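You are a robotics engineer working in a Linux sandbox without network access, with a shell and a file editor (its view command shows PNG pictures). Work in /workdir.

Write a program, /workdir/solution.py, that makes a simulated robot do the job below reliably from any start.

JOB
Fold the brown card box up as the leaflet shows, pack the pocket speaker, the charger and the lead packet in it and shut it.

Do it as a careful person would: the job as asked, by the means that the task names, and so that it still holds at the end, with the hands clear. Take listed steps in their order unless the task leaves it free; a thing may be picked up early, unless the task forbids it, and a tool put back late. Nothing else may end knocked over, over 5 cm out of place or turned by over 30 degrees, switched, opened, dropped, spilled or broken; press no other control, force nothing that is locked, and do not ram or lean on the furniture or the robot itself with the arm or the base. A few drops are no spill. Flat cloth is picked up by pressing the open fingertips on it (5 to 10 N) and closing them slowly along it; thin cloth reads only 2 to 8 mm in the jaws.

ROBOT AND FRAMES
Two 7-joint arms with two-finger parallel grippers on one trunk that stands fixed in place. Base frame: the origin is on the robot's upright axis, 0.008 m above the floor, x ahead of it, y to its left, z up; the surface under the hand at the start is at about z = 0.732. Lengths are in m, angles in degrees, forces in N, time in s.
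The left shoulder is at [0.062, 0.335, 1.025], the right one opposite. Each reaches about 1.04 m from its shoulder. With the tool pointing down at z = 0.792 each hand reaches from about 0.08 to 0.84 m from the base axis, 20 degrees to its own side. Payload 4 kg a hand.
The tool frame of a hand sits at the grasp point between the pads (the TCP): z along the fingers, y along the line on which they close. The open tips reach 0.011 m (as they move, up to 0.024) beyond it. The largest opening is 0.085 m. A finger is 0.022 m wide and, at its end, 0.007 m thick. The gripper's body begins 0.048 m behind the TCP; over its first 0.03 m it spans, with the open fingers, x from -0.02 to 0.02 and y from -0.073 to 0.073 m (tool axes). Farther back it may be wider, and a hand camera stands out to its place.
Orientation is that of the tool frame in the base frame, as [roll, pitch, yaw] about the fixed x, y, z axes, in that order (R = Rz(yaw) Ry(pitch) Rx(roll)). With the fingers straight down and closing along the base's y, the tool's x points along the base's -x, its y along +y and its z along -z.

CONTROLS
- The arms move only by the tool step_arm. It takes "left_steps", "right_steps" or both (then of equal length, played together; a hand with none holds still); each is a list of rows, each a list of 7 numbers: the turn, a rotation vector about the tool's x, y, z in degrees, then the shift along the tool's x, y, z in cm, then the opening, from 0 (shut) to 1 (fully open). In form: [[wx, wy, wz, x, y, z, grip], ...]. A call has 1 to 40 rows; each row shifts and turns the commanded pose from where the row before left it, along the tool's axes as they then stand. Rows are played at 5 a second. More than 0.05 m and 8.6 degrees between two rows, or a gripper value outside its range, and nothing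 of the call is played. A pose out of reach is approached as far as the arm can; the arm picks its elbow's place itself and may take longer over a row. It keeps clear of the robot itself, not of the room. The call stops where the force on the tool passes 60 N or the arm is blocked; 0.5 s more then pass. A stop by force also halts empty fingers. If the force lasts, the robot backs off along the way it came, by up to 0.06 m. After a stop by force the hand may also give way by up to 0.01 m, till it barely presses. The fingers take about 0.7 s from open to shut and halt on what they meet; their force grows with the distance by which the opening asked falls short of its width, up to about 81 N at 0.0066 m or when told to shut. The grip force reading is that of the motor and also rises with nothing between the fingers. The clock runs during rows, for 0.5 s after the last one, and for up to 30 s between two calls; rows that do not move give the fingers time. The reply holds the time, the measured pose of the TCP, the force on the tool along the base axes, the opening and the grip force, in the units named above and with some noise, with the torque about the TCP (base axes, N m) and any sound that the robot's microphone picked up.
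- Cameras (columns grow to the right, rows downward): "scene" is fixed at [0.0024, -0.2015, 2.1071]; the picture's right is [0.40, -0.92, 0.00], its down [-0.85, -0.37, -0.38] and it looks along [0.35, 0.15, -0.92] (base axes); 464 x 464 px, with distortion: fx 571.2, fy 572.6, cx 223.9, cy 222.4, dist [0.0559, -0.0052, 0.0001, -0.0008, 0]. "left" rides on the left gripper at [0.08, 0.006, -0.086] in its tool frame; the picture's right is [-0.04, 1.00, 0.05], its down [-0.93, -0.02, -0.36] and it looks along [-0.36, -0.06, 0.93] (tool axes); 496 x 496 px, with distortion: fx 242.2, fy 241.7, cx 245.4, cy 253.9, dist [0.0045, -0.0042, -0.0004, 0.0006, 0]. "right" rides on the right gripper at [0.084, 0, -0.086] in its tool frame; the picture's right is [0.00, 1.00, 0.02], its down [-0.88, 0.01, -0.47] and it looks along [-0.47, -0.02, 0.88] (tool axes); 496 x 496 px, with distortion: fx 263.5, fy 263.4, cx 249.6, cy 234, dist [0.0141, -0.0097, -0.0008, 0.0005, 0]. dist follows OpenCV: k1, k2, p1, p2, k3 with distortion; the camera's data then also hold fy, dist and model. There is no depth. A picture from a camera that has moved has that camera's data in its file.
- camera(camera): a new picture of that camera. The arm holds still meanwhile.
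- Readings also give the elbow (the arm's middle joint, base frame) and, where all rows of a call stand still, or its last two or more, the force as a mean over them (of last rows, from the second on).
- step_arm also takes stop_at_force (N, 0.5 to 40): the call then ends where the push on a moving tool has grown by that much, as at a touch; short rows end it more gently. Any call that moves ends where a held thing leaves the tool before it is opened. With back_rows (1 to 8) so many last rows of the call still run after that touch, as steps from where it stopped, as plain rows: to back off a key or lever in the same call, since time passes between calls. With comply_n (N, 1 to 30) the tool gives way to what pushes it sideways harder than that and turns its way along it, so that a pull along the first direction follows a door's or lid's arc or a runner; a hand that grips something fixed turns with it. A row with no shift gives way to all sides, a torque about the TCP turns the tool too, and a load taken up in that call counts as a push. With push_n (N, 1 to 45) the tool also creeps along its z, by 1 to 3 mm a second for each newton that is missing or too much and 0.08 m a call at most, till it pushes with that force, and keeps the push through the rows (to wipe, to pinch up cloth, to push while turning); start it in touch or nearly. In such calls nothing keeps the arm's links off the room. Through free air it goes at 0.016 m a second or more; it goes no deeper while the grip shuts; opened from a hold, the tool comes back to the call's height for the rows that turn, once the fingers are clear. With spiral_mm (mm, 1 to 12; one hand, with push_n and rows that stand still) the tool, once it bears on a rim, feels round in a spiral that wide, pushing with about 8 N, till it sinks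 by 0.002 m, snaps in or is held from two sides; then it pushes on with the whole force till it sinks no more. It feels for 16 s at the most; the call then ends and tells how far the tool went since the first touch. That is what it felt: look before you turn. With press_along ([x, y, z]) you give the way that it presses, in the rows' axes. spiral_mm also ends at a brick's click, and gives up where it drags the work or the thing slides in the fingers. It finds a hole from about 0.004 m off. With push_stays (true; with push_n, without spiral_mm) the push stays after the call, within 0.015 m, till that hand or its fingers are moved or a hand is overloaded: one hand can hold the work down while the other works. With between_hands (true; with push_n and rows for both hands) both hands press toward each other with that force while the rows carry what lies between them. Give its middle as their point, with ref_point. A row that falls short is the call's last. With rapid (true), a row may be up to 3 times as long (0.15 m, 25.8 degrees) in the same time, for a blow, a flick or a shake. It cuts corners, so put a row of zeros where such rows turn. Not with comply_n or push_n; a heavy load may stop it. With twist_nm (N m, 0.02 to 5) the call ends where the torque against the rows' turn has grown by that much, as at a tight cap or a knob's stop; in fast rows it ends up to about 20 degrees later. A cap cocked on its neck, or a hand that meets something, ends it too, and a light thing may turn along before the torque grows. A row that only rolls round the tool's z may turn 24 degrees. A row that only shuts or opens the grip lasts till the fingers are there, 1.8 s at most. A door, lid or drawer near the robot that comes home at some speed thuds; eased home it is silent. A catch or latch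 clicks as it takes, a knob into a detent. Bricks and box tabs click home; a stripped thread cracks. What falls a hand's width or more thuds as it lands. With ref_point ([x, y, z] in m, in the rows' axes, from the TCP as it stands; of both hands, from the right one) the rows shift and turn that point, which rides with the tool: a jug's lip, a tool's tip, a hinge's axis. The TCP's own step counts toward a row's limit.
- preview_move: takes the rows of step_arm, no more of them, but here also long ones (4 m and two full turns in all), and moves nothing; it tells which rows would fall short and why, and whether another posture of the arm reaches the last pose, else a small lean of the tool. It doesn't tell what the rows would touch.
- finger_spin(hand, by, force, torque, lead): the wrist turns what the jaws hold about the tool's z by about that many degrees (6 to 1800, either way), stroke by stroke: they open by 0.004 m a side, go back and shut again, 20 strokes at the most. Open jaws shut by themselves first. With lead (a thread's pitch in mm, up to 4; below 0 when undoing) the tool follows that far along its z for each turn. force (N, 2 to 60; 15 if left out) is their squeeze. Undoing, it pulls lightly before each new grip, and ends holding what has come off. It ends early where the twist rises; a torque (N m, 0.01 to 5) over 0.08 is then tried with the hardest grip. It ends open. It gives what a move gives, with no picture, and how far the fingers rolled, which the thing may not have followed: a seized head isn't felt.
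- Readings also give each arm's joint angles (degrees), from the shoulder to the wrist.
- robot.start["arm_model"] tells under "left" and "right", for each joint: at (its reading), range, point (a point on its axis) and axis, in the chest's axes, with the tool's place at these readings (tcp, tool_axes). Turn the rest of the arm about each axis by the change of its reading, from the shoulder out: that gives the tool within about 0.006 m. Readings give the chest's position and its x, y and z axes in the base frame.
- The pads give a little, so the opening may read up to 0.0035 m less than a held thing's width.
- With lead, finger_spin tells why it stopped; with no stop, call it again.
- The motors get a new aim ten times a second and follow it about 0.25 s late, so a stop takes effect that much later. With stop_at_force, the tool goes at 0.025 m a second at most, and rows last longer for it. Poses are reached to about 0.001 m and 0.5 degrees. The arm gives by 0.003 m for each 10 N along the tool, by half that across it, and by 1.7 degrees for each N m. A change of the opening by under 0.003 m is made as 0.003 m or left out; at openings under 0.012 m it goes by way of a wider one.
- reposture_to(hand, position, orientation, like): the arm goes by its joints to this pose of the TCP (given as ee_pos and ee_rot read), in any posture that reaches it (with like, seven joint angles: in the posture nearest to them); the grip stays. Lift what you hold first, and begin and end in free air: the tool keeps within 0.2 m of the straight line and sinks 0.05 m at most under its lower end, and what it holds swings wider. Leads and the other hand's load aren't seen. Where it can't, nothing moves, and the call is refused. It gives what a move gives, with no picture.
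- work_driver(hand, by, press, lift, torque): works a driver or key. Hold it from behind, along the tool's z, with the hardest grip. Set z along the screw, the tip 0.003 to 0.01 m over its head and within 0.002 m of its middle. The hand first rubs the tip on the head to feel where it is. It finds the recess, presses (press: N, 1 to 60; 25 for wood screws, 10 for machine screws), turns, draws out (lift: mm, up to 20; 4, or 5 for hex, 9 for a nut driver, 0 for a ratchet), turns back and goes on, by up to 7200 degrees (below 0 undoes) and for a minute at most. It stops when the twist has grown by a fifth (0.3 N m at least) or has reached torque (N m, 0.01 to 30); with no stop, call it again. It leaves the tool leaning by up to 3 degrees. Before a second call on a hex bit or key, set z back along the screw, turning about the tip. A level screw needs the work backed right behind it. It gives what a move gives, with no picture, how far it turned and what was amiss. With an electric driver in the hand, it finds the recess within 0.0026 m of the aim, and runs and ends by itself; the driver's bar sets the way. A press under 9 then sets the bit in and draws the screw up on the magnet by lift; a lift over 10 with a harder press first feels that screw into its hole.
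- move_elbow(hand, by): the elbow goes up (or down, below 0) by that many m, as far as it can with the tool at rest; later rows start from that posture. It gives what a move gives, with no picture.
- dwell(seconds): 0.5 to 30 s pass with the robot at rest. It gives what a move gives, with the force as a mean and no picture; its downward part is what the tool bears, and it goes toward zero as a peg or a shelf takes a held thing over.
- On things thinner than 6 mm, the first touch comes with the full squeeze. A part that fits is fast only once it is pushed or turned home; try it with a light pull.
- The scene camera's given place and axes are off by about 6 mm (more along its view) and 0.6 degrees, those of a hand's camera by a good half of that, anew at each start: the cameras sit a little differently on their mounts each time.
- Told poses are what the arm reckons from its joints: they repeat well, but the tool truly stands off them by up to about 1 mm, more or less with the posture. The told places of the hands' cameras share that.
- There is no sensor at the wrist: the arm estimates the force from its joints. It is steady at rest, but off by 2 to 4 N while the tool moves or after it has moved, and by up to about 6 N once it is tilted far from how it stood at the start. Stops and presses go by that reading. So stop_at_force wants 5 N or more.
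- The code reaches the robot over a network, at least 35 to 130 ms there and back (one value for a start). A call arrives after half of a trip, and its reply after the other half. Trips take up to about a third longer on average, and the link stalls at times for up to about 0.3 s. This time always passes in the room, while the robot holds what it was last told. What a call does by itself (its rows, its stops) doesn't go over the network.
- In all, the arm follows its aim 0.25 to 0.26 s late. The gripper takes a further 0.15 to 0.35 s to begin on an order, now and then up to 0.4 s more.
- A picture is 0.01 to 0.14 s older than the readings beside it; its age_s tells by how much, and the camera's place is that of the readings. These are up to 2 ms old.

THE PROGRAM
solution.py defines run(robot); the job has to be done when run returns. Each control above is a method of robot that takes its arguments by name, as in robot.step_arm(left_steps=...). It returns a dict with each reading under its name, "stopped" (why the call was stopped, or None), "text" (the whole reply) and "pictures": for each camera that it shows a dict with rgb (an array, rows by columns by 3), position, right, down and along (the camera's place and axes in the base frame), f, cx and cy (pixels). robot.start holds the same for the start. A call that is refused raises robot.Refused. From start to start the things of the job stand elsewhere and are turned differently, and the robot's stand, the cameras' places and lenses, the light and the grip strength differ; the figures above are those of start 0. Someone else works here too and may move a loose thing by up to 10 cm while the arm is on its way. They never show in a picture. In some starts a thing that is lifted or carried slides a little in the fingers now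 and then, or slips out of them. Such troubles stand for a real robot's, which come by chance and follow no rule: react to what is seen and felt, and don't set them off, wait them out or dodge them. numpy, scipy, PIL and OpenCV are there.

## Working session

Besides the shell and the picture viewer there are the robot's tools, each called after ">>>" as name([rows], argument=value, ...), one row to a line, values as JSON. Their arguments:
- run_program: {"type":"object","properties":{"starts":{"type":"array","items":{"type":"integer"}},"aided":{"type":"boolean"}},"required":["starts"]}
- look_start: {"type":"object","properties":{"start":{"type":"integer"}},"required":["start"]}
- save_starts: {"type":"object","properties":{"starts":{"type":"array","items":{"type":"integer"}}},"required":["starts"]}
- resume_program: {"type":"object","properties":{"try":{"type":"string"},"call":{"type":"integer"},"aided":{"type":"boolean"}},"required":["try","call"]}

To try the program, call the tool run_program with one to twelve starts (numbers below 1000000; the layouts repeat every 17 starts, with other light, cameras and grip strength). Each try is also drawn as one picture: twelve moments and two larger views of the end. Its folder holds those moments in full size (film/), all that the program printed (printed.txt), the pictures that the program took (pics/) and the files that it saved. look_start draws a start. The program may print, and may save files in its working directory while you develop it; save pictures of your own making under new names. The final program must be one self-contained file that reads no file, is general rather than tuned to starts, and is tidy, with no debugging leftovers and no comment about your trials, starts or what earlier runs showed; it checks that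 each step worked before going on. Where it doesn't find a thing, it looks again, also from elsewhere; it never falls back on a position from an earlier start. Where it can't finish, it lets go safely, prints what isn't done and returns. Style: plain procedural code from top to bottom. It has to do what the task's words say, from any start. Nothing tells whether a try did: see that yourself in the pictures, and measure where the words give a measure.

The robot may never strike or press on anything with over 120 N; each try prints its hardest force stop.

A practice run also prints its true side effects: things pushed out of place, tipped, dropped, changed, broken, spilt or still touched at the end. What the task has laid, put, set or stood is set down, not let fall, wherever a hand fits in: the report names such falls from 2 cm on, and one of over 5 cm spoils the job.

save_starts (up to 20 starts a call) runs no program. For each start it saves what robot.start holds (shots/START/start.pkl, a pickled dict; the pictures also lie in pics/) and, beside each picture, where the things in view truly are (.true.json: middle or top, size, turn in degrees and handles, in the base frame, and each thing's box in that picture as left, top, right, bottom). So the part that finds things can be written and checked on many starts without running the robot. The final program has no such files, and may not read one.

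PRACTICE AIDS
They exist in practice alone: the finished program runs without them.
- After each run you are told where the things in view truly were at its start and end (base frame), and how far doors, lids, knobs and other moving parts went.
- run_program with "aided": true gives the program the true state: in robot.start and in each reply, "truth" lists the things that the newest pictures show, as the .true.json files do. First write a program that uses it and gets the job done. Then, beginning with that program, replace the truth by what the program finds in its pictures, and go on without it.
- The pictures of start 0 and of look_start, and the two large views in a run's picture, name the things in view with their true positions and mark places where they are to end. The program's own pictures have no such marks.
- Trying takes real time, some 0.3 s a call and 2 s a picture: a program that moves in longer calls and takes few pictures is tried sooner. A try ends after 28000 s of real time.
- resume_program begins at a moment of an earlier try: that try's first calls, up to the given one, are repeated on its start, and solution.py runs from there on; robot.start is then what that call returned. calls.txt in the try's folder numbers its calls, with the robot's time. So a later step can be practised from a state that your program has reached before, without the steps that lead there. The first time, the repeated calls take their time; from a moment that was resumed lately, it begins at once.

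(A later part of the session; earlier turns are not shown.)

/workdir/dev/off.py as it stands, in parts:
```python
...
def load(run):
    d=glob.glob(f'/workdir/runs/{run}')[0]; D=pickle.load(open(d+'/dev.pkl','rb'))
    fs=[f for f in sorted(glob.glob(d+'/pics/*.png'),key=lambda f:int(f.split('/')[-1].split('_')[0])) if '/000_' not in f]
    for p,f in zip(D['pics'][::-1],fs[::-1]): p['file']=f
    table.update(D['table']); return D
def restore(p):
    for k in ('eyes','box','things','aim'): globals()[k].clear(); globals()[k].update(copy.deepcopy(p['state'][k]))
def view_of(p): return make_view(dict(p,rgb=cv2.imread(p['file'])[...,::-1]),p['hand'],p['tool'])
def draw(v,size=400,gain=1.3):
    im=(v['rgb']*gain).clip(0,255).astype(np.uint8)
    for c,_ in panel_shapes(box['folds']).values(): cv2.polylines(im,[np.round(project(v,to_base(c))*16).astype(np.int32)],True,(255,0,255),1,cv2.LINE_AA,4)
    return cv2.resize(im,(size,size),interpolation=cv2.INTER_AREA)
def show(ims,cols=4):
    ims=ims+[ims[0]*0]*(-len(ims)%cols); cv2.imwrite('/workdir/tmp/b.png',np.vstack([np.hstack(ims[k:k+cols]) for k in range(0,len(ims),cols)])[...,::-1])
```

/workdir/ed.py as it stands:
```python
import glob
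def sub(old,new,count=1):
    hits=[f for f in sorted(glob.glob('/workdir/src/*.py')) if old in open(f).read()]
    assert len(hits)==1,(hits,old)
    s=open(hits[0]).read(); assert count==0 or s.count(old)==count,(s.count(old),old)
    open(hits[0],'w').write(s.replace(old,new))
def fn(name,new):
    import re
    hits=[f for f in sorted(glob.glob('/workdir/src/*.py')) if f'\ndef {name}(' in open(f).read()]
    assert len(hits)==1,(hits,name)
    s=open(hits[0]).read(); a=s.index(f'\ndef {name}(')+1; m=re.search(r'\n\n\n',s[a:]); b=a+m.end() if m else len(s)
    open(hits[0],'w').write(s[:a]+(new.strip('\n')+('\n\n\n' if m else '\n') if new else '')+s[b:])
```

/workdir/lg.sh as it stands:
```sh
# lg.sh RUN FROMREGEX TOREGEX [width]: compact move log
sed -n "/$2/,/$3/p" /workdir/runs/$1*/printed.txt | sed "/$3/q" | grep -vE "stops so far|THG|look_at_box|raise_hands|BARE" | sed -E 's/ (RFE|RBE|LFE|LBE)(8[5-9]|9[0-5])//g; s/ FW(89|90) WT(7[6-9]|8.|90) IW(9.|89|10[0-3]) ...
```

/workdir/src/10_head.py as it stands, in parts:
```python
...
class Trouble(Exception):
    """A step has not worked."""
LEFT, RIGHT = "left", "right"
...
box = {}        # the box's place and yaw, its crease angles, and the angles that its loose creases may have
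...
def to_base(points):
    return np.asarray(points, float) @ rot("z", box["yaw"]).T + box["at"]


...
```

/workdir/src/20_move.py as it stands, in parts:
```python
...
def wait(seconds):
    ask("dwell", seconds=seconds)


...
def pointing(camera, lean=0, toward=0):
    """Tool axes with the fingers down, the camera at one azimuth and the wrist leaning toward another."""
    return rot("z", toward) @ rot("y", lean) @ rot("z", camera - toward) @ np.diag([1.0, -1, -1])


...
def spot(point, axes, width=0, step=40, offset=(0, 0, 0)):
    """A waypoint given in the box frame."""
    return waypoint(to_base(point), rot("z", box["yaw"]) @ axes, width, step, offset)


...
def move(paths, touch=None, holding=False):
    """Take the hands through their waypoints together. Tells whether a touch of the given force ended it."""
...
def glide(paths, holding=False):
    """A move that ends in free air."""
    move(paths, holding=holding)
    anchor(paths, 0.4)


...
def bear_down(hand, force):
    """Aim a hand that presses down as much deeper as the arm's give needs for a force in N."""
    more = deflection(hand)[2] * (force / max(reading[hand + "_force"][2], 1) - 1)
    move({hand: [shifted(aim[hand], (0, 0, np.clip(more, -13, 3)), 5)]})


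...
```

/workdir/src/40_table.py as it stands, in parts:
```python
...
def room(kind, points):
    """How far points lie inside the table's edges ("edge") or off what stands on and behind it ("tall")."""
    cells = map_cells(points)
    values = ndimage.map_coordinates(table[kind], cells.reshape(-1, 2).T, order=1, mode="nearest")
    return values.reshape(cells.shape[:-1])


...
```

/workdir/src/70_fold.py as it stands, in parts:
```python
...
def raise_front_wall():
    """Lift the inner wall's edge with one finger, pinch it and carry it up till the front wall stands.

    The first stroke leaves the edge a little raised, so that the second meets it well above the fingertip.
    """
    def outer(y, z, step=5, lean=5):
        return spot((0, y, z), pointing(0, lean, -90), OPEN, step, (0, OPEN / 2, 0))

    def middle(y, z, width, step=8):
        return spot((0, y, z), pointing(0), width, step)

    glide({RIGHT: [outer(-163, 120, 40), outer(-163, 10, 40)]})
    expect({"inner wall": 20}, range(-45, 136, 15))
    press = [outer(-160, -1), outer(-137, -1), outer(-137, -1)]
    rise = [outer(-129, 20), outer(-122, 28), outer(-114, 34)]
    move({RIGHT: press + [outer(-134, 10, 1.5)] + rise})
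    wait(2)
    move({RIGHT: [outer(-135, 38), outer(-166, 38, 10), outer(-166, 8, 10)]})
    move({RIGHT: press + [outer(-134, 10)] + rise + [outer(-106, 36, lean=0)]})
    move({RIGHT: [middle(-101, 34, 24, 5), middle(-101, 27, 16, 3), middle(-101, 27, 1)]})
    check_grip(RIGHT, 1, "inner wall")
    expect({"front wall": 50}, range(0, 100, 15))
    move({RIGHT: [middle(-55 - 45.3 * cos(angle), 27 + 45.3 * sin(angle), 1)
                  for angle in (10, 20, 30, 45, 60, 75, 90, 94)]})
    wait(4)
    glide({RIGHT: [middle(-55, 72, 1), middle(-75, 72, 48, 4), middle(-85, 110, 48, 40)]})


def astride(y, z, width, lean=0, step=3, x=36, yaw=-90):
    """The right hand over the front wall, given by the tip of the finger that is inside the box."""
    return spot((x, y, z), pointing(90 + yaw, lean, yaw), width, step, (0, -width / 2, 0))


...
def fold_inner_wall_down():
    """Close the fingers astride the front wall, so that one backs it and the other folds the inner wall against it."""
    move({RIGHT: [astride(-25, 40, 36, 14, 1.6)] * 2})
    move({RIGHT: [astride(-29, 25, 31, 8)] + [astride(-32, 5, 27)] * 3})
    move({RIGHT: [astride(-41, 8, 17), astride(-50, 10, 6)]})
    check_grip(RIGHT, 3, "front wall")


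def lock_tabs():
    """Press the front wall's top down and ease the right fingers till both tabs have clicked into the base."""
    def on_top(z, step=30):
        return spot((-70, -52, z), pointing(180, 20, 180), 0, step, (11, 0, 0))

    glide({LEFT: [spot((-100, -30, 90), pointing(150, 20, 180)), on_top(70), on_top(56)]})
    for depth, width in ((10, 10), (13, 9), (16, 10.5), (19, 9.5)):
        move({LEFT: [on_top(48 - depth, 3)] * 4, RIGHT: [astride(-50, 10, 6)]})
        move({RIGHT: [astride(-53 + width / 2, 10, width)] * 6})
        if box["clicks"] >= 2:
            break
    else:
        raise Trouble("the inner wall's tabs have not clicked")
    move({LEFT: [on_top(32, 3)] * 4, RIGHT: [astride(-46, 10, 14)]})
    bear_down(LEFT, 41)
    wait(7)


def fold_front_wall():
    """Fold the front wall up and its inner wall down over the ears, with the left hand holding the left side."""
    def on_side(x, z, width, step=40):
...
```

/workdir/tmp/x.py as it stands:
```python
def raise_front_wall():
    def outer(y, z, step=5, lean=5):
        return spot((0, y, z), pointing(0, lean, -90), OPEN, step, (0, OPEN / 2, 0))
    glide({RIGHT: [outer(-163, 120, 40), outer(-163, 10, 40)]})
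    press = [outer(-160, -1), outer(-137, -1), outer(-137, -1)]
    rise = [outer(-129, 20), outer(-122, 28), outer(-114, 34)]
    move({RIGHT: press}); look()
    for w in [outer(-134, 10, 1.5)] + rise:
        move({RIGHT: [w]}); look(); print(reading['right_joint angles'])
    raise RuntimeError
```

>>> resume_program(try="072_start132", call=162, aided=true)

```text
start 132: the program ran to its end; ended at 361 s after 63 calls; force stops 0; side effects: none; picture: runs/073_start132/film.png
truly, at the start (base frame, m): brown card box middle [0.452, 0.083, 0.735], turned -120.0 degrees; pocket speaker middle [0.598, 0.235, 0.744], turned 71.0 degrees; brown card box inside top [0.453, 0.082, 0.737], turned -120.0 degrees; charger middle [0.517, 0.339, 0.744], turned 125.0 degrees; lead packet middle [0.518, -0.254, 0.743], turned 162.0 degrees; brown card box left front ear middle [0.436, 0.218, 0.735], turned to -0.0 degrees (shut 90.0, open 0.0); brown card box left side middle [0.506, 0.177, 0.735], turned to 0.0 degrees (shut 90.0, open 0.0); brown card box right back ear middle [0.465, -0.051, 0.735], turned to 0.0 degrees (shut 90.0, open 0.0); brown card box right lid wing middle [0.537, -0.08, 0.735], turned to 0.0 degrees (shut 90.0, open 0.0); brown card box right side middle [0.397, -0.012, 0.735], turned to 0.0 degrees (shut 90.0, open 0.0); brown card box left back ear middle [0.574, 0.137, 0.735], turned to 0.0 degrees (shut 90.0, open 0.0); brown card box back wall middle [0.52, 0.043, 0.735], turned to -0.0 degrees (shut 90.0, open 0.0); brown card box lid middle [0.584, 0.006, 0.735], turned to -0.0 degrees (shut 90.0, open 0.0); brown card box right front ear middle [0.326, 0.029, 0.735], turned to -0.0 degrees (shut 90.0, open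 0.0); brown card box front wall middle [0.383, 0.122, 0.735], turned to -0.0 degrees (shut 90.0, open 0.0); brown card box wall top middle [0.361, 0.135, 0.735], turned to -0.0 degrees (shut 90.0, open 0.0)
truly, at the end (base frame, m): brown card box middle [0.454, 0.185, 0.735], turned -97.0 degrees; pocket speaker middle [0.655, 0.351, 0.744], turned 71.0 degrees; brown card box inside top [0.456, 0.185, 0.737], turned -97.0 degrees; charger middle [0.541, 0.384, 0.744], turned 125.0 degrees; lead packet middle [0.518, -0.254, 0.743], turned 162.0 degrees; brown card box left back ear middle [0.515, 0.244, 0.762], turned to 88.8 degrees (shut 90.0, open 0.0); brown card box left side middle [0.465, 0.275, 0.758], turned to 80.5 degrees (shut 90.0, open 0.0); brown card box right front ear middle [0.393, 0.126, 0.765], turned to 88.5 degrees (shut 90.0, open 0.0); brown card box left front ear middle [0.409, 0.253, 0.762], turned to 89.7 degrees (shut 90.0, open 0.0); brown card box wall top middle [0.35, 0.198, 0.735], turned to 0.0 degrees (shut 90.0, open 0.0); brown card box inner wall middle [0.325, 0.201, 0.735], turned to -0.0 degrees (shut 90.0, open 0.0); brown card box front wall middle [0.376, 0.195, 0.735], turned to 0.0 degrees (shut 90.0, open 0.0); brown card box back wall middle [0.533, 0.176, 0.735], turned to -0.0 degrees (shut 90.0, open 0.0); brown card box right side middle [0.443, 0.093, 0.757], turned to 73.2 degrees (shut 90.0, open 0.0); brown card box right back ear middle [0.499, 0.111, 0.764], turned to 89.9 degrees (shut 90.0, open 0.0); brown card box left lid wing middle [0.62, 0.265, 0.735], turned to 0.0 degrees (shut 90.0, open 0.0)
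truly, parts that move: brown card box left front ear turns from 90 (shut) to 0 (open) degrees: -0 at the start, -3.3 to 153.6 on the way, 89.7 at the end; brown card box left side turns from 90 (shut) to 0 (open) degrees: 0 at the start, 0 to 136 on the way, 80.5 at the end; brown card box right back ear turns from 90 (shut) to 0 (open) degrees: 0 at the start, -1.2 to 153 on the way, 89.9 at the end; brown card box right lid wing turns from 90 (shut) to 0 (open) degrees: 0 at the start, 0 to 0 on the way, 0 at the end; brown card box right side turns from 90 (shut) to 0 (open) degrees: 0 at the start, 0 to 134.8 on the way, 73.2 at the end; brown card box left back ear turns from 90 (shut) to 0 (open) degrees: 0 at the start, -3.3 to 151.5 on the way, 88.8 at the end; brown card box back wall turns from 90 (shut) to 0 (open) degrees: -0 at the start, -0 to -0 on the way, -0 at the end; brown card box lid turns from 90 (shut) to 0 (open) degrees: -0 at the start, -0 to -0 on the way, 0 at the end
```

```bash
cd /workdir && ./lg.sh 073_start132 'step 6' 'trying again' 230; grep -c . runs/073_start132/printed.txt; ls runs/073_start132/pics | head -30 | tr '\n' ' '
```

```text
== step 6 fold_front_wall () call 162 t=287
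LOC 165 [0.89] 456 185 263 err[0.0 -0.5 0.2 -0.2] t0 RS76/73 LS78/74 0.2s
166 292 fold:1271 L[-92 12 19] e[0 0 1] F[2 0 0] w36.4/0 R[60 -110 150] e[0 0 -1] F[-1 0 0] w84.8/0 | RS73 LS74 err[0.0 -0.5 0.2 -0.2]
169 294 fold:1273 L[-86 11 20] e[0 1 0] F[0 0 0] w2.8/70 | RS73 err[0.1 -1.5 0.2 -0.2]
171 297 raise:1651 R[0 -121 14] e[0 0 0] F[-1 -1 1] w84.8/0 | RS73 err[0.1 -1.5 0.2 -0.2]
172 300 raise:1654 R[-1 -116 2] e[1 21 1] F[3 -24 4] w85.0/4 | RS73 err[0.1 -1.5 0.2 -0.2]
175 302 raise:1656 R[0 -116 2] e[1 24 11] F[-1 -26 -10] w85.0/4 | RS73 err[0.1 -1.5 0.2 -0.2]
[70.6, 56.9, 13.0, 73.6, -9.1, 49.5, -153.3]
178 304 raise:1656 R[-1 -116 2] e[1 29 21] F[-6 -30 -19] w85.0/4 | RS73 err[0.1 -1.5 0.2 -0.2]
[70.9, 57.2, 13.3, 72.7, -8.9, 50.6, -153.6]
>> 181 ['stopped in row 3 (right hand): the arm was blocked (hand on something outside); the commanded pose is now the measured one']
181 305 raise:1656 R[-1 -116 2] e[0 0 0] F[0 -2 2] w84.8/1 | RS73 err[0.0 -0.5 0.2 -0.2]
the arm stopped: stopped in row 3 (right hand): the arm was blocked (hand on something outside); the commanded pose is now the measured one; trying again
54
195_right.json 195_right.png 197_left.json 197_left.png 198_right.json 198_right.png 200_left.json 200_left.png 201_right.json 201_right.png 206_left.json 206_left.png 207_right.json 207_right.png 210_left.json 210_left.png 211_right.json 211_right.png 213_left.json 213_left.png 214_right.json 214_right.png 219_left.json 219_left.png 220_right.json 220_right.png 222_left.json 222_left.png 223_right.json 223_right.png 
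```

```bash
cd /workdir && python3 -c "
from PIL import Image
fs=['073_start132/pics/207_right','073_start132/pics/211_right']
W=Image.new('RGB',(496*2,496))
for i,f in enumerate(fs): W.paste(Image.open(f'runs/{f}.png'),(i%3*496,i//3*496))
W.save('tmp/b.png')"; cat src/40_table.py; sed -n 74,82p src/10_head.py
```

```text
# ---------------------------------------------------------------- finding the things and the free table

def classify_blob(top, foot, rgb, grid):
    """Which of the things a blob is, if any: its name, middle, width, length and heading."""
    def band(inner, outer):
        return (distance > inner) & (distance <= outer)

    def step(values, first, second):
        return np.median(values[first]) - np.median(values[second])

    red, blue, light = hues(rgb)
    distance = ndimage.distance_transform_edt(~top) - ndimage.distance_transform_edt(top)
    inside, rim, around = band(-5, -2), band(1, 3), band(6, 8)
    points = grid[top][:, :2]
    radii = np.linalg.norm(grid[band(-1.1, 0)][:, :2] - points.mean(axis=0), axis=1)
    yellow = np.mean(blue[top] < -0.35)
    cell = np.linalg.norm(grid[0, 1] - grid[0, 0])
    greyer = step(red, inside, rim)
    distinct = greyer > 0.2 or step(light, rim, around) > 0.25
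    if 13 < radii.mean() < 28 and radii.std() < 0.06 * radii.mean() and yellow < 0.05 and distinct:
        grille = (distance <= 3) & (red > np.median(red[rim]) + greyer / 2)
        across = 2 * np.sqrt(grille.sum() / np.pi) * cell / 0.78
        return {"name": SPEAKER, "at": points.mean(axis=0), "width": across, "length": across, "heading": None}
    if foot.sum() < 100:
        return None
    middle, sides, heading = cv2.minAreaRect(grid[foot][:, :2].astype(np.float32))
    width, length = sorted(sides)
    thing = {"at": vec(*middle), "width": width, "length": length, "heading": heading + 90 * (sides[0] < sides[1])}
    if not 26 < width < 46 or foot.sum() * cell ** 2 < 0.8 * width * length:
        return None
    if yellow > 0.1 and 48 < length < 74:
        return dict(thing, name=PACKET)
    if yellow < 0.03 and max(1.12 * width, 37) < length < 56 and step(light, inside, rim) > max(0.5 - greyer, 0):
        return dict(thing, name=CHARGER)
    return None


def things_in(view, middle, reach):
    """The things that a picture shows whole within reach of a point."""
    own_card = (view["card"] > 0) & ndimage.binary_dilation(box_mask(view, box["folds"]), iterations=3)
    grid = ground(middle, reach, 1.5, THING_HEIGHT)
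    places, under = project(view, grid), project(view, ground(middle, reach, 1.5, CARD))
    rgb = pixels(view["rgb"], places)
    found = []
    for green in GREENS:
        odd = ((view["red"] >= green) & ~own_card | view["fingers"]).astype(np.float32)
        tops = cv2.morphologyEx((pixels(odd, places, 1) > 0.5).astype(np.uint8), cv2.MORPH_OPEN, np.ones((3, 3)))
        feet = pixels(odd, under) > 0.5
        labels, _ = ndimage.label(tops)
        for label, window in enumerate(ndimage.find_objects(labels), 1):
            if not all(14 < part.stop - part.start < 70 for part in window):
                continue
            window = tuple(slice(max(part.start - 8, 0), part.stop + 8) for part in window)
            top = ndimage.binary_opening(ndimage.binary_fill_holes(labels[window] == label), iterations=3)
            foot = ndimage.binary_fill_holes(top & feet[window])
            thing = top.any() and classify_blob(top, foot, rgb[window], grid[window])
            if thing and all(np.linalg.norm(thing["at"] - other["at"]) > 25 for other in found):
                eye = camera_place(view) - vec(*thing["at"], box["at"][2])
                found.append(dict(thing, slant=np.linalg.norm(eye) ** 2 / eye[2]))
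    return found


def find_things(views, middle, reach):
    """Each thing as the nearest and steepest picture shows it; of two alike, the one nearer to the middle."""
    found = {}
    for thing in sorted((thing for view in views for thing in things_in(view, middle, reach)),
                        key=lambda thing: thing["slant"] + 3 * np.linalg.norm(thing["at"] - middle[:2])):
        if all(np.linalg.norm(thing["at"] - other["at"]) > 25 for other in found.values()):
            found.setdefault(thing["name"], thing)
    return found


def signed_distance(mask):
    """How far each cell of the table's map lies outside a mask."""
    return (ndimage.distance_transform_edt(~mask) - ndimage.distance_transform_edt(mask)) * MAP_STEP


def map_cells(points):
    return (np.asarray(points)[..., :2] - MAP_MIDDLE + MAP_REACH) / MAP_STEP


def room(kind, points):
    """How far points lie inside the table's edges ("edge") or off what stands on and behind it ("tall")."""
    cells = map_cells(points)
    values = ndimage.map_coordinates(table[kind], cells.reshape(-1, 2).T, order=1, mode="nearest")
    return values.reshape(cells.shape[:-1])


def placed(points, poses):
    """Points of the box frame's floor, in the base frame, for each of an array of the box's poses."""
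    x, y = np.array(points, float).T
    at_x, at_y, yaw = np.moveaxis(np.asarray(poses, float)[..., None], -2, 0)
    return np.stack([at_x + x * cos(yaw) - y * sin(yaw), at_y + x * sin(yaw) + y * cos(yaw)], axis=-1)


def swept(outline, poses):
    """How far each cell of the table's map lies off all that an outline covers at the poses."""
    mask = np.zeros((2 * MAP_REACH // MAP_STEP + 1,) * 2, np.uint8)
    for corners in map_cells(placed(outline, poses)):
        cv2.fillPoly(mask, [np.round(corners[:, ::-1] * 16).astype(np.int32)], 1, shift=4)
    return signed_distance(mask > 0)


def map_table(views):
    """Map the table's edges, which are long lines with green on both sides, and whatever is tall."""
    grid = ground(MAP_MIDDLE, MAP_REACH, MAP_STEP)
    green, detail = np.zeros(grid.shape[:2], bool), np.ones(grid.shape[:2])
    for view in views:
        places = project(view, grid)
        light = np.log(view["rgb"] + 10)
        contrast = np.abs(cv2.GaussianBlur(light, (0, 0), 1) - cv2.GaussianBlur(light, (0, 0), 2.5)).max(axis=2)
        detail = np.minimum(detail, ndimage.maximum_filter(pixels(contrast + view["fingers"], places, 1), 2))
        green |= pixels(view["card"], places) < -0.5
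    amid_green = ndimage.binary_erosion(ndimage.binary_dilation(green, iterations=2), iterations=6)
    lines = np.clip(detail / 0.025 - 1, 0, 1) * amid_green
    offsets = grid[..., :2] - to_base(BLANK_MIDDLE)[:2]
    bins = np.arange(60, 800, MAP_STEP)
    inside, facing = [], 180
    for turn, spread in ((0, 30), (-90, 2), (90, 2)):
        best = (0, 0, 0)
        for angle in facing + turn + np.arange(-spread, spread + 0.1, 0.5):
            sums = np.histogram(offsets[lines > 0] @ (cos(angle), sin(angle)), bins, weights=lines[lines > 0])[0]
            sums = sums - ndimage.median_filter(sums, 15)
            best = max(best, (sums.max() * MAP_STEP, angle, bins[sums.argmax()]))
        length, angle, distance = best
        if not turn:
            angle, distance = (angle, distance) if length > 250 else (180, 150)
            facing = angle
        if not turn or length > 150:
            inside.append(distance - offsets @ (cos(angle), sin(angle)))
    table["edge"] = np.min(inside, axis=0)
    tall = ~green & (inside[0] > 20) & (swept(BLANK, [box_pose()]) > 8)
    table["tall"] = signed_distance(ndimage.binary_opening(tall, np.ones((70 // MAP_STEP,) * 2)))


# ---------------------------------------------------------------- planning

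def lack(have, want):
    """The square of what is missing at the worst of the points along the last axis."""
    return np.maximum(want - have, 0).max(axis=-1) ** 2


def reach_left(hand, places, height):
    """How much farther a wrist could go than to a height over each of the places."""
    flat = np.linalg.norm(places - SHOULDER[hand][:2], axis=-1)
    return WRIST_REACH - np.hypot(flat, box["at"][2] + height - SHOULDER[hand][2])


def plan_work_pose():
    """The pose at which the box is best folded: front wall to the robot, in reach, with room around it."""
    poses = np.mgrid[425:640:10, -250:330:10, -114:-65:4].reshape(3, -1).T.astype(float)
    cost = (((poses - (480, 0, -90)) / (50, 120, 10)) ** 2).sum(axis=1)
    cost += lack(room("tall", placed(HAND_ROOM, poses)), 35) / 40
    cost += lack(room("edge", placed([(-90, -58), (90, -58), (-140, 0), (140, 0)], poses)), 75) / 150
    cost += lack(reach_left(LEFT, placed([(-112, 222)], poses), 365), 0) / 10
    cost += lack(reach_left(RIGHT, placed([(35, 57)], poses), 520), 0) / 10
    return poses[cost.argmin()]


def plan_route(goal):
    """Poses along which the blank slides to where it has room to turn, turns, and slides to the goal."""
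    start = box_pose()
    first, last = placed([BLANK_MIDDLE[:2]], [start, goal])[:, 0]
    turn = wrap(goal[2] - start[2])
    vias = np.vstack([first, last, np.mgrid[380:700:20, -300:360:20].reshape(2, -1).T])[:, None]
    before, turning, after = (np.clip(np.linspace(0, 3, 61) - leg, 0, 1) for leg in range(3))
    middles = first + (vias - first) * before[:, None] + (last - vias) * after[:, None]
    length = np.linalg.norm(vias - first, axis=2)[:, 0] + np.linalg.norm(vias - last, axis=2)[:, 0]
    best = (np.inf, None)
    for way in [turn] + [turn - 360 * np.sign(turn)] * int(abs(turn) > 150):
        yaws = np.broadcast_to(start[2] + way * turning, middles.shape[:2])
        routes = np.dstack([middles + np.dstack([sin(yaws), -cos(yaws)]) * BLANK_MIDDLE[1], yaws])
        notches = placed([(-NOTCH[0], NOTCH[1]), NOTCH], routes)
        cost = lack(room("tall", placed(BLANK, routes)), 45) / 10 + lack(room("tall", notches), 90) / 10
        cost += lack(room("edge", notches), 25) / 20 + lack(room("edge", middles[:, :, None]), 110) / 50
        cost += lack(notches[..., 0], 280) / 20
        for hand in HANDS:
            own = np.where((SIDE[hand] * sin(yaws) < 0.1)[..., None], notches[:, :, 1], notches[:, :, 0])
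            cost += lack(reach_left(hand, own[:, :, None], WRIST_HEIGHT + 70), 0) / 5
        cost = cost.mean(axis=1) + length / 50 + abs(way) / 30
        best = min(best, (cost.min(), routes[cost.argmin()]), key=lambda choice: choice[0])
    return best[1][np.append(True, np.abs(np.diff(best[1], axis=0)).max(axis=1) > 0.01)]


def plan_parking(near, hand, taken):
    """The nearest free place for a thing, off the cells that the work takes."""
    grid = ground(MAP_MIDDLE, MAP_REACH, MAP_STEP)[..., :2]
    cost = np.linalg.norm(grid - near, axis=2)
    needs = [(taken, 65, 3), (table["tall"], 120, 0.1), (table["edge"], 80, 0.3), (grid[..., 0], 320, 1),
             (reach_left(hand, grid, WRIST_HEIGHT + 130), 30, 1)]
    needs += [(np.linalg.norm(grid - thing["at"], axis=2), 120, 0.2) for thing in things.values()]
    for have, want, weight in needs:
        cost += lack(have[..., None], want) * weight
    return grid[np.unravel_index(cost.argmin(), cost.shape)]


def plan_grip(name, hand):
    """The tool axes that take a thing by its ends with room for the fingers and the camera."""
    thing = things[name]
    cameras = np.arange(0, 360, 15) if thing["heading"] is None else thing["heading"] + vec(-90, 90)
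    cameras = wrap(cameras, 25 * SIDE[hand])
    poses = np.array([(*thing["at"], camera) for camera in cameras])
    bearing = np.degrees(np.arctan2(*(thing["at"] - SHOULDER[hand][:2])[::-1]))
    cost = np.abs(cameras - azimuth(hand, aim[hand][1])) + 1e4 * (np.abs(cameras - bearing) > 160)
    cost += lack(room("tall", placed([(95, 0), (0, -73), (0, 73)], poses)), 30)
    cost += lack(placed([(95, 0)], poses)[..., 0], 220)
    fingers = placed([(0, way * (thing["length"] / 2 + 12)) for way in (-1, 1)], poses)
    off_walls = np.abs(to_box(np.pad(fingers, ((0, 0), (0, 0), (0, 1))))[..., :2]) - WALLS
    cost += lack(np.abs(off_walls.max(axis=2)), 18) * 3
    for other in things.keys() - {name}:
        cost += lack(np.linalg.norm(fingers - things[other]["at"], axis=2), things[other]["length"] / 2 + 25)
    return pointing(cameras[cost.argmin()])


                   (118, 185), (92, 213), (65, 241), (0, 241)])
FINGER_ROOM = symmetric([(20, -180), (85, -155), (142, -105), (165, -15), (165, 15), (142, 100), (120, 185), (65, 241)])
HAND_ROOM = [(240, -110), (270, -30), (300, 30), (300, 90), (270, 130), (230, 170), (170, 180), (120, 200), (70, 245),
             (0, 265), (-70, 265), (-140, 255), (-280, 230), (-350, 215)]
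MAP_MIDDLE, MAP_REACH, MAP_STEP = np.array([500, 0]), 700, 5

link = {}       # the robot
reading = {}    # its newest readings
aim = {}        # each hand's commanded TCP, tool axes and opening
```

View /workdir/tmp/b.png

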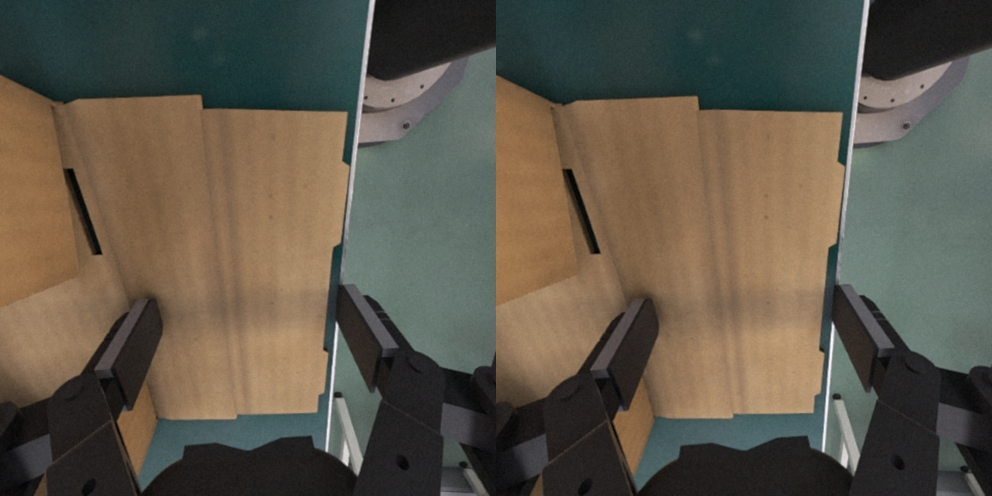

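```bash
cd /workdir && ./lg.sh 072_start125 'step 6' 'Stopped' 170 | head -48; for r in runs/072* runs/071* runs/067*; do echo $(basename $r) $(grep 'fold_inner_wall_down:' $r/printed.txt | head -3 | sed -E 's/.* R\[([^]]*)\] e\[([^]]*)\] F\[([^]]*)\] (w[^ ]*).*/\4/') $(grep -c lock_tabs $r/printed.txt) $(grep 'lock_tabs:.* L\[' $r/printed.txt | sed -E 's/.* L\[[^ ]* ([^ ]*) ([^]]*)\] e\[([^]]*)\] F\[[^ ]* [^ ]* ([^]]*)\].*/\2:\4/' | tail -n +2); done
```

```text
== step 6 fold_front_wall () call 164 t=292
LOC 167 [0.83] 454 202 276  RS75 LS78 0.2s
168 298 fold:1271 L[-91 13 20] e[-1 -1 0] F[1 0 0] w36.4/0 R[60 -110 151] e[0 0 -1] F[-1 0 1] w85.0/0 |  
171 300 fold:1273 L[-86 12 21] e[0 0 -1] F[0 0 0] w2.9/37 |  
173 303 raise:1200 R[0 -121 14] e[0 0 0] F[1 0 1] w85.0/0 |  
174 308 raise:1204 R[0 -78 42] e[0 6 -4] F[5 -10 8] w85.0/0 |  
176 314 raise:1206 R[0 -124 12] e[0 0 0] F[-1 0 2] w85.0/0 |  
177 319 raise:1207 R[0 -66 37] e[0 2 -1] F[-1 -5 2] w85.0/0 |  
178 322 raise:1208 R[-1 -104 29] e[1 3 -2] F[0 -4 3] w3.2/38 |  
180 326 raise:1211 R[0 -54 73] e[0 1 -1] F[-2 -5 0] w3.2/38 |  
182 333 raise:1214 R[0 -85 111] e[0 0 -1] F[0 0 0] w48.4/0 |  
183 337 roll:1231 R[74 -120 45] e[0 0 -1] F[0 0 0] w85.0/0 |  
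184 342 roll:1233 R[44 -11 38] e[-1 0 -4] F[5 -5 8] w85.0/2 |  
185 345 roll:1235 R[33 -62 34] e[3 -3 -4] F[0 1 3] w85.0/0 |  
186 350 fold:1241 R[34 -40 39] e[2 -2 -4] F[-1 -1 2] w36.0/1 |  
187 353 fold:1242 R[34 -42 12] e[2 -3 -7] F[-1 -1 7] w27.5/6 |  
188 355 fold:1243 R[35 -53 11] e[1 0 -1] F[-3 0 0] w9.2/20 |  
190 358 fold:1282 L[-87 13 75] e[0 -1 0] F[0 -1 1] w30.1/0 |  
191 362 lock:1252 L[-59 -52 59] e[-1 0 1] F[0 0 1] w0.0/35 |  
192 364 lock:1254 L[-59 -51 54] e[-1 -1 -12] F[2 -5 33] w0.0/34 R[36 -52 11] e[0 -2 -1] F[-2 3 -2] w9.2/20 |  
193 366 lock:1255 R[36 -51 12] e[0 -2 -2] F[0 2 2] w10.8/10 L[-58 -50 53] e[-1 -1 -11] F[2 -2 29] w0.0/33 |  
194 367 lock:1254 L[-58 -50 53] e[-1 -1 -14] F[3 -3 37] w0.0/34 R[36 -51 12] e[0 -2 -2] F[1 2 2] w10.8/22 |  
195 369 lock:1255 R[36 -51 12] e[0 -2 -2] F[-1 2 0] w10.8/8 L[-58 -50 53] e[-1 -1 -14] F[3 -3 37] w0.0/32 |  
196 370 lock:1254 L[-58 -50 53] e[-1 -1 -17] F[3 -4 45] w0.0/33 R[36 -51 12] e[0 -2 -2] F[-2 3 0] w10.8/22 |  
197 372 lock:1255 R[36 -51 12] e[0 -2 -2] F[0 2 1] w11.2/1 L[-58 -50 52] e[-1 -2 -17] F[3 -4 45] w0.0/34 |  
>> 198 ['FORCE left [-5.2, -3.6, 52.3] step 6']
198 374 lock:1254 L[-58 -50 52] e[-1 -2 -20] F[3 -6 52] w0.0/33 R[36 -51 12] e[0 -2 -2] F[-1 2 1] w10.8/23 |  
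>> 199 ['FORCE left [-5.2, -3.5, 52.3] step 6']
199 375 lock:1255 R[36 -51 12] e[0 -2 -2] F[0 3 2] w10.8/41 L[-58 -50 52] e[-1 -2 -20] F[3 -6 52] w0.0/33 |  
the inner wall's tabs have not clicked; trying again
200 379 let:347 L[-78 -51 108] e[-1 0 1] F[1 -1 0] w0.0/35 R[37 -49 75] e[0 -1 -2] F[-1 1 -2] w31.7/1 |  
LOC 204 [0.86] 437 197 275  FW56 IW12 RS80 LS81 0.3s
205 387 fold:1271 L[-92 12 20] e[0 0 0] F[0 0 0] w36.4/0 R[59 -109 151] e[1 -1 -1] F[-1 1 0] w85.0/0 |  
208 389 fold:1273 L[-86 12 20] e[0 0 0] F[-1 -2 0] w2.9/37 |  
210 395 roll:1231 R[70 -119 46] e[0 -1 -2] F[-2 0 1] w85.0/0 |  
211 400 roll:1233 R[45 -11 35] e[-1 0 -1] F[3 -1 2] w85.0/0 |  
212 403 roll:1235 R[52 -71 27] e[-16 5 4] F[25 -10 4] w85.0/0 L[-101 19 21] e[14 -6 -1] F[-22 9 0] w8.5/43 |  
213 407 fold:1241 R[61 -57 31] e[-24 13 6] F[23 -17 3] w45.5/35 L[-104 23 21] e[16 -11 -1] F[-25 15 0] w7.2/43 |  
214 410 fold:1242 R[60 -60 25] e[-23 15 -19] F[26 -18 35] w41.2/40 L[-104 23 20] e[16 -11 -1] F[-24 15 1] w7.6/42 |  
215 411 fold:1243 R[60 -60 25] e[-23 7 -13] F[29 -12 28] w41.2/40 L[-104 24 20] e[16 -11 -1] F[-23 17 1] w7.6/42 |  
the right hand does not hold the front wall; trying again
217 417 let:347 L[-100 37 79] e[0 1 0] F[0 -1 -1] w28.1/0 R[57 -60 90] e[0 -1 -1] F[1 0 0] w61.2/0 |  
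LOC 221 [0.69, 0.92] 432 220 265  FW47 IW56 RS65 LS76 0.7s
222 426 fold:1271 L[-92 12 20] e[0 0 0] F[0 -1 0] w36.4/0 R[60 -109 149] e[0 0 0] F[-1 0 0] w83.2/0 |  
225 428 fold:1273 L[-86 12 20] e[0 0 0] F[1 -1 2] w2.9/37 |  
227 431 fold:1280 R[35 -65 41] e[1 0 0] F[-1 -1 -1] w83.2/0 |  
228 435 fold:1241 R[36 -45 38] e[0 2 -1] F[0 -5 0] w47.2/40 |  
229 438 fold:1242 R[35 -35 33] e[1 -10 -26] F[12 2 36] w47.2/40 |  
072_start119 w35.6/3 w26.5/4 w9.1/48 4 53:30 52:27 52:41
072_start120 w37.1/3 w25.9/4 w9.5/14 4 52:27 52:26 51:38
072_start122 w36.3/3 w28.1/9 w9.6/30 4 54:35 52:27 51:42
072_start123 w38.2/4 w27.7/2 w10.4/14 6 54:24 53:20 52:26 51:23 51:29
072_start125 w36.0/1 w27.5/6 w9.2/20 9 54:33 53:29 53:37 53:37 53:45 52:45 52:52 52:52
072_start126 w36.8/1 w28.0/2 w11.2/15 4 53:29 51:25 51:39
072_start127 w35.9/3 w26.8/1 w9.1/16 4 53:23 51:19 51:30
072_start128 0
072_start129 0
072_start130 w36.0/3 w26.5/2 w9.2/37 4 55:35 52:24 51:36
072_start132 0
072_start134 w35.6/4 w27.2/5 w12.3/13 0
071_start102 w36.9/2 w26.0/1 w9.3/34 4 53:32 52:26 51:41
071_start104 w36.9/2 w30.4/14 w17.3/29 6 54:29 52:24 52:29 52:29 51:34
071_start106 w34.7/3 w27.7/2 w9.2/47 6 55:26 53:22 53:28 52:25 52:30
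071_start107 w34.3/3 w28.3/12 w10.9/41 6 54:27 53:24 53:30 52:28 52:34
071_start109 0
071_start110 w37.0/2 w27.7/1 w9.6/21 4 53:18 51:16 51:25
071_start112 w36.0/1 w26.5/2 w9.2/52 4 53:27 51:23 51:38
071_start113 w36.8/3 w27.1/11 w12.4/35 6 54:33 53:32 53:38 51:34 51:40
071_start114 w36.8/1 w26.2/1 w11.5/31 6 55:30 53:24 53:28 52:28 52:32
071_start115 w34.8/3 w26.5/2 w9.2/28 6 55:32 53:28 53:34 52:32 52:38
071_start116 w36.3/3 w27.5/2 w9.2/29 6 54:27 52:19 52:27 52:27 51:34
071_start118 w36.7/1 w30.4/10 w14.8/20 4 54:27 52:25 51:35
067_start100 w35.6/6 w29.9/11 w10.1/18 4 54:30 52:24 51:37
067_start101 w37.7/4 w27.8/2 w9.6/23 4 53:24 52:22 51:35
067_start68 w36.4/2 w27.6/2 w9.2/16 4 52:27 51:23 51:37
067_start75 w36.9/2 w26.7/4 w9.6/29 4 53:28 51:25 51:40
067_start76 w36.0/5 w29.7/10 w12.5/14 6 54:22 53:19 53:25 51:22 51:29
067_start82 w36.0/1 w28.4/8 w10.7/15 6 53:22 52:21 52:28 52:25 52:31
067_start86 w36.8/5 w26.4/3 w9.6/20 4 53:24 52:22 51:35
067_start87 w36.5/2 w31.2/2 w9.1/28 4 53:23 52:19 51:31
067_start88 w36.7/1 w28.7/0 w9.2/20 4 53:32 51:25 50:41
067_start90 w34.4/3 w26.8/3 w9.1/20 6 55:30 53:24 53:31 52:27 51:33
067_start91 w37.2/4 w27.2/2 w9.6/18 6 54:31 53:27 53:31 52:31 51:37
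067_start94 w37.3/2 w28.9/11 w12.4/14 4 53:27 52:23 51:35
```

```bash
cd /workdir && cat > tmp/e.py <<'E'
from ed import *
sub('''    The first stroke leaves the edge a little raised, so that the second meets it well above the fingertip.
''','''    The first stroke leaves the edge a little raised, so that the second meets it well above the fingertip.
    Near the table's edge the finger comes in just over the top, so as not to catch on it.
''')
sub('''    press = [outer(-160, -1), outer(-137, -1), outer(-137, -1)]
''','''    low = 1.3 if room("edge", to_base((0, -160, 0))) < 15 else -1
    press = [outer(-160, low), outer(-150, low), outer(-137, -1), outer(-137, -1)]
''')
sub('''    move({RIGHT: [astride(-41, 8, 17), astride(-50, 10, 6)]})
''','''    move({RIGHT: [astride(-41, 8, 17), astride(-50, 10, 6)] + [astride(-53, 10, 0)] * 5})
''')
fn('lock_tabs','''def lock_tabs():
    """Press the front wall's top down and ease the right fingers till both tabs have clicked into the base.

    Tabs that have come down beside their slots are freed by lifting off the top between two presses.
    """
    def on_top(z, step=30):
        return spot((-70, -52, z), pointing(180, 20, 180), 0, step, (11, 0, 0))

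    glide({LEFT: [spot((-100, -30, 90), pointing(150, 20, 180)), on_top(70), on_top(56)]})
    for height, width in ((38, 10), (35, 9), (55, 9), (34, 9), (31, 10), (55, 9), (30, 9), (30, 10)):
        move({LEFT: [on_top(height, 3)] * 4, RIGHT: [astride(-53, 10, 0)]})
        move({RIGHT: [astride(-53 + width / 2, 10, width)] * 6})
        if box["clicks"] >= 2:
            break
    else:
        raise Trouble("the inner wall's tabs have not clicked")
    move({LEFT: [on_top(32, 3)] * 4, RIGHT: [astride(-46, 10, 14)]})
    bear_down(LEFT, 41)
    wait(7)
''')
E
PYTHONPATH=. python3 tmp/e.py; ./lg.sh 072_start126 'step 11' 'trying again' 170;  grep -h 'THG\|trying' runs/072_start128/printed.txt | head -24 | cut -c1-120; grep -h '^LOC\|trying\|slide_blank' runs/072_start129/printed.txt | head -30 | cut -c1-150
```

```text
== step 11 shut_box () call 448 t=808
LOC 451 [0.86] 424 250 255  BW27 0.2s
452 813 swing:1479 L[-87 -48 58] e[0 1 0] F[-1 0 1] w0.0/26 R[-25 175 55] e[0 1 0] F[-1 0 -1] w70.0/0 |  
455 815 swing:1483 L[-87 -47 46] e[0 0 -11] F[0 -5 29] w0.0/22 |  
456 823 swing:1487 R[-25 -39 95] e[0 -14 -19] F[3 12 22] w75.6/16 L[-87 -47 46] e[0 0 -11] F[0 -5 29] w0.0/22 |  
457 827 swing:1489 R[-25 -23 101] e[0 -13 -22] F[4 11 24] w41.2/13 L[-87 -47 46] e[0 0 -11] F[0 -4 29] w0.0/22 |  
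460 832 tuck:1498 L[-24 82 31] e[-1 0 1] F[0 0 -1] w0.0/26 R[-25 -24 101] e[0 -13 -22] F[5 9 25] w41.2/12 |  
461 833 tuck:1500 L[-25 68 32] e[0 -1 0] F[0 3 0] w0.0/26 R[-25 -24 101] e[0 -13 -22] F[5 10 25] w41.2/13 |  
462 835 tuck:1501 R[-28 -15 92] e[3 -4 -22] F[3 2 23] w40.8/11 |  
463 838 tuck:1502 R[-29 -15 93] e[4 -12 -37] F[7 7 40] w42.0/16 |  
464 841 tuck:1504 R[-30 -28 86] e[5 -13 -31] F[3 10 34] w76.0/20 |  
>> 465 ['stopped in row 9 (right hand): the arm was blocked; the commanded pose is now the measured one']
465 844 shut:1515 R[-31 -27 74] e[0 0 0] F[0 1 -2] w70.8/1 |  
the arm stopped: stopped in row 9 (right hand): the arm was blocked; the commanded pose is now the measured one; trying again
THG 18 | lea 471 225 33x57 | cha 362 -128 34x43 | poc 702 225 51x51
THG 22 | lea 472 225 34x57 | cha 363 -128 33x43
THG 25 | poc 703 226 52x52
THG 27 | poc 703 227 54x54
THG 45 | poc 717 260 53x53
THG 49 | cha 362 -129 33x46
THG 51
THG 58 | lea 471 225 34x58 | cha 362 -128 35x44 | poc 716 258 51x51
THG 61 | cha 362 -129 32x46
THG 63
THG 70 | lea 471 225 34x58 | cha 362 -128 36x44 | poc 716 258 51x51
THG 73 | cha 362 -129 33x46
THG 75
THG 82 | lea 471 225 34x58 | cha 362 -129 36x43 | poc 716 258 51x51
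THG 85 | cha 362 -129 32x45
THG 87
THG 94 | lea 471 225 34x58 | cha 362 -129 36x44 | poc 716 258 51x51
THG 97 | cha 362 -129 32x45
THG 99
THG 106 | lea 471 226 34x58 | cha 363 -128 35x43 | poc 716 258 51x51
THG 109 | cha 362 -129 33x46
THG 111
the charger can't be made out; trying again
THG 116 | lea 472 224 34x57 | cha 363 -128 33x43
LOC 22 [0.99] 488 30 1   0.1s
the arm stopped: stopped in row 3 (left hand): the held thing left the tool; the commanded pose is now the measured one; trying again
LOC 48 [0.99] 488 31 1   0.1s
LOC 58 [0.99] 488 30 1   0.1s
LOC 105 [0.99] 488 30 1   0.1s
. 106 160 slide_blank:1064 L[-115 113 13] e[-0 1 -1] F[0 1 -1] w0.0/38 R[115 114 15] e[0 -0 -3] F[1 -1 2] w0.0/38 |  
. 109 162 slide_blank:1066 L[-115 112 1] e[-0 1 -2] F[0 -0 0] w0.0/38 R[115 113 0] e[-1 0 -2] F[1 0 3] w0.0/38 |  
. 110 165 slide_blank:1075 L[-115 112 0] e[0 1 -2] F[2 -0 -1] w0.0/38 R[115 114 0] e[-0 -1 -2] F[3 -1 2] w0.0/38 |  
. 111 168 slide_blank:1075 L[-115 112 3] e[0 1 -2] F[0 0 -0] w0.0/37 R[116 113 0] e[-0 0 -2] F[3 -1 0] w0.0/38 |  
. 112 170 slide_blank:1076 L[-114 254 102] e[1 1 -2] F[-0 -1 1] w0.0/38 R[113 -28 101] e[0 0 -1] F[-1 0 1] w0.0/38 |  
LOC 116 [0.94] 471 32 4   0.1s
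. 117 188 slide_blank:1064 L[-116 112 15] e[1 1 -3] F[0 0 -1] w0.0/38 R[114 114 13] e[1 -0 -1] F[1 0 -0] w0.0/36 |  
. 120 189 slide_blank:1066 L[-114 113 3] e[-1 0 -2] F[-2 1 1] w0.0/38 R[114 114 0] e[1 -0 -2] F[-0 -0 4] w0.0/36 |  
. 121 192 slide_blank:1076 L[-104 262 102] e[0 0 -2] F[1 -1 -2] w0.0/38 R[103 -35 101] e[1 0 -1] F[-0 -1 -2] w0.0/36 |  
LOC 125 [0.94] 471 32 4   0.1s
. 126 209 slide_blank:1064 L[-115 113 12] e[0 1 -0] F[-0 2 -0] w0.0/38 R[115 113 13] e[-0 0 -1] F[1 1 2] w0.0/38 |  
. 129 210 slide_blank:1066 L[-115 113 2] e[-0 0 -1] F[0 -1 1] w0.0/37 R[115 114 0] e[0 -0 -2] F[0 2 0] w0.0/38 |  
. 130 215 slide_blank:1075 L[-115 111 3] e[-0 2 -5] F[-2 -4 10] w0.0/37 R[116 114 0] e[-1 -0 -2] F[-1 2 2] w0.0/38 |  
. 131 217 slide_blank:1076 L[-156 155 101] e[-0 -0 -1] F[-0 1 -1] w0.0/38 R[157 72 100] e[-1 0 -0] F[1 -2 2] w0.0/37 |  
LOC 135 [0.05, 0.94] 452 17 -6   0.3s
. 136 233 slide_blank:1064 L[-114 114 12] e[-1 -0 -0] F[1 -1 -1] w0.0/34 R[115 114 12] e[0 -0 -0] F[2 0 2] w0.0/37 |  
. 139 235 slide_blank:1066 L[-116 113 2] e[1 0 -1] F[1 -0 0] w0.0/34 R[115 114 0] e[-0 -0 -2] F[0 -2 4] w0.0/38 |  
. 140 238 slide_blank:1075 L[-116 111 3] e[1 2 -5] F[-3 -4 9] w0.0/37 R[115 113 0] e[-0 0 -2] F[-2 -4 2] w0.0/38 |  
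. 141 240 slide_blank:1076 L[-128 242 101] e[0 -1 -1] F[1 1 -1] w0.0/34 R[128 -15 100] e[-1 0 -0] F[1 0 1] w0.0/38 |  
LOC 145 [0.95] 452 17 -6   0.1s
. 146 257 slide_blank:1064 L[-115 113 13] e[-0 1 -1] F[-0 -0 -1] w0.0/36 R[115 113 13] e[0 -0 -1] F[0 1 0] w0.0/38 |  
. 149 258 slide_blank:1066 L[-115 113 2] e[0 0 -1] F[0 1 -0] w0.0/36 R[115 114 0] e[0 -0 -2] F[-0 0 1] w0.0/38 |  
. 150 261 slide_blank:1075 L[-116 111 3] e[1 2 -5] F[-2 -3 8] w0.0/36 R[114 113 0] e[1 0 -2] F[-1 -2 6] w0.0/38 |  
. 151 264 slide_blank:1076 L[-128 242 101] e[0 -0 -1] F[0 -1 -1] w0.0/36 R[127 -14 100] e[1 0 -0] F[2 -2 1] w0.0/37 |  
LOC 155 [0.95] 452 17 -6   0.1s
```

```bash
cd /workdir && cat > tmp/v.py <<'E'
exec(open('/workdir/dev/off.py').read())
ims=[]
for a in sys.argv[1:]:
    run,cs=a.split(':'); D=load(run+'*')
    for c in cs.split(','):
        p=[p for p in D['pics'] if p['call']==int(c)][0]; restore(p); ims.append(draw(view_of(p),440))
show(ims,min(3,len(ims)))
E
python3 tmp/v.py 072_start126:450,458,459 072_start128:51 072_start129:137,138
```

```text
(no output)
```

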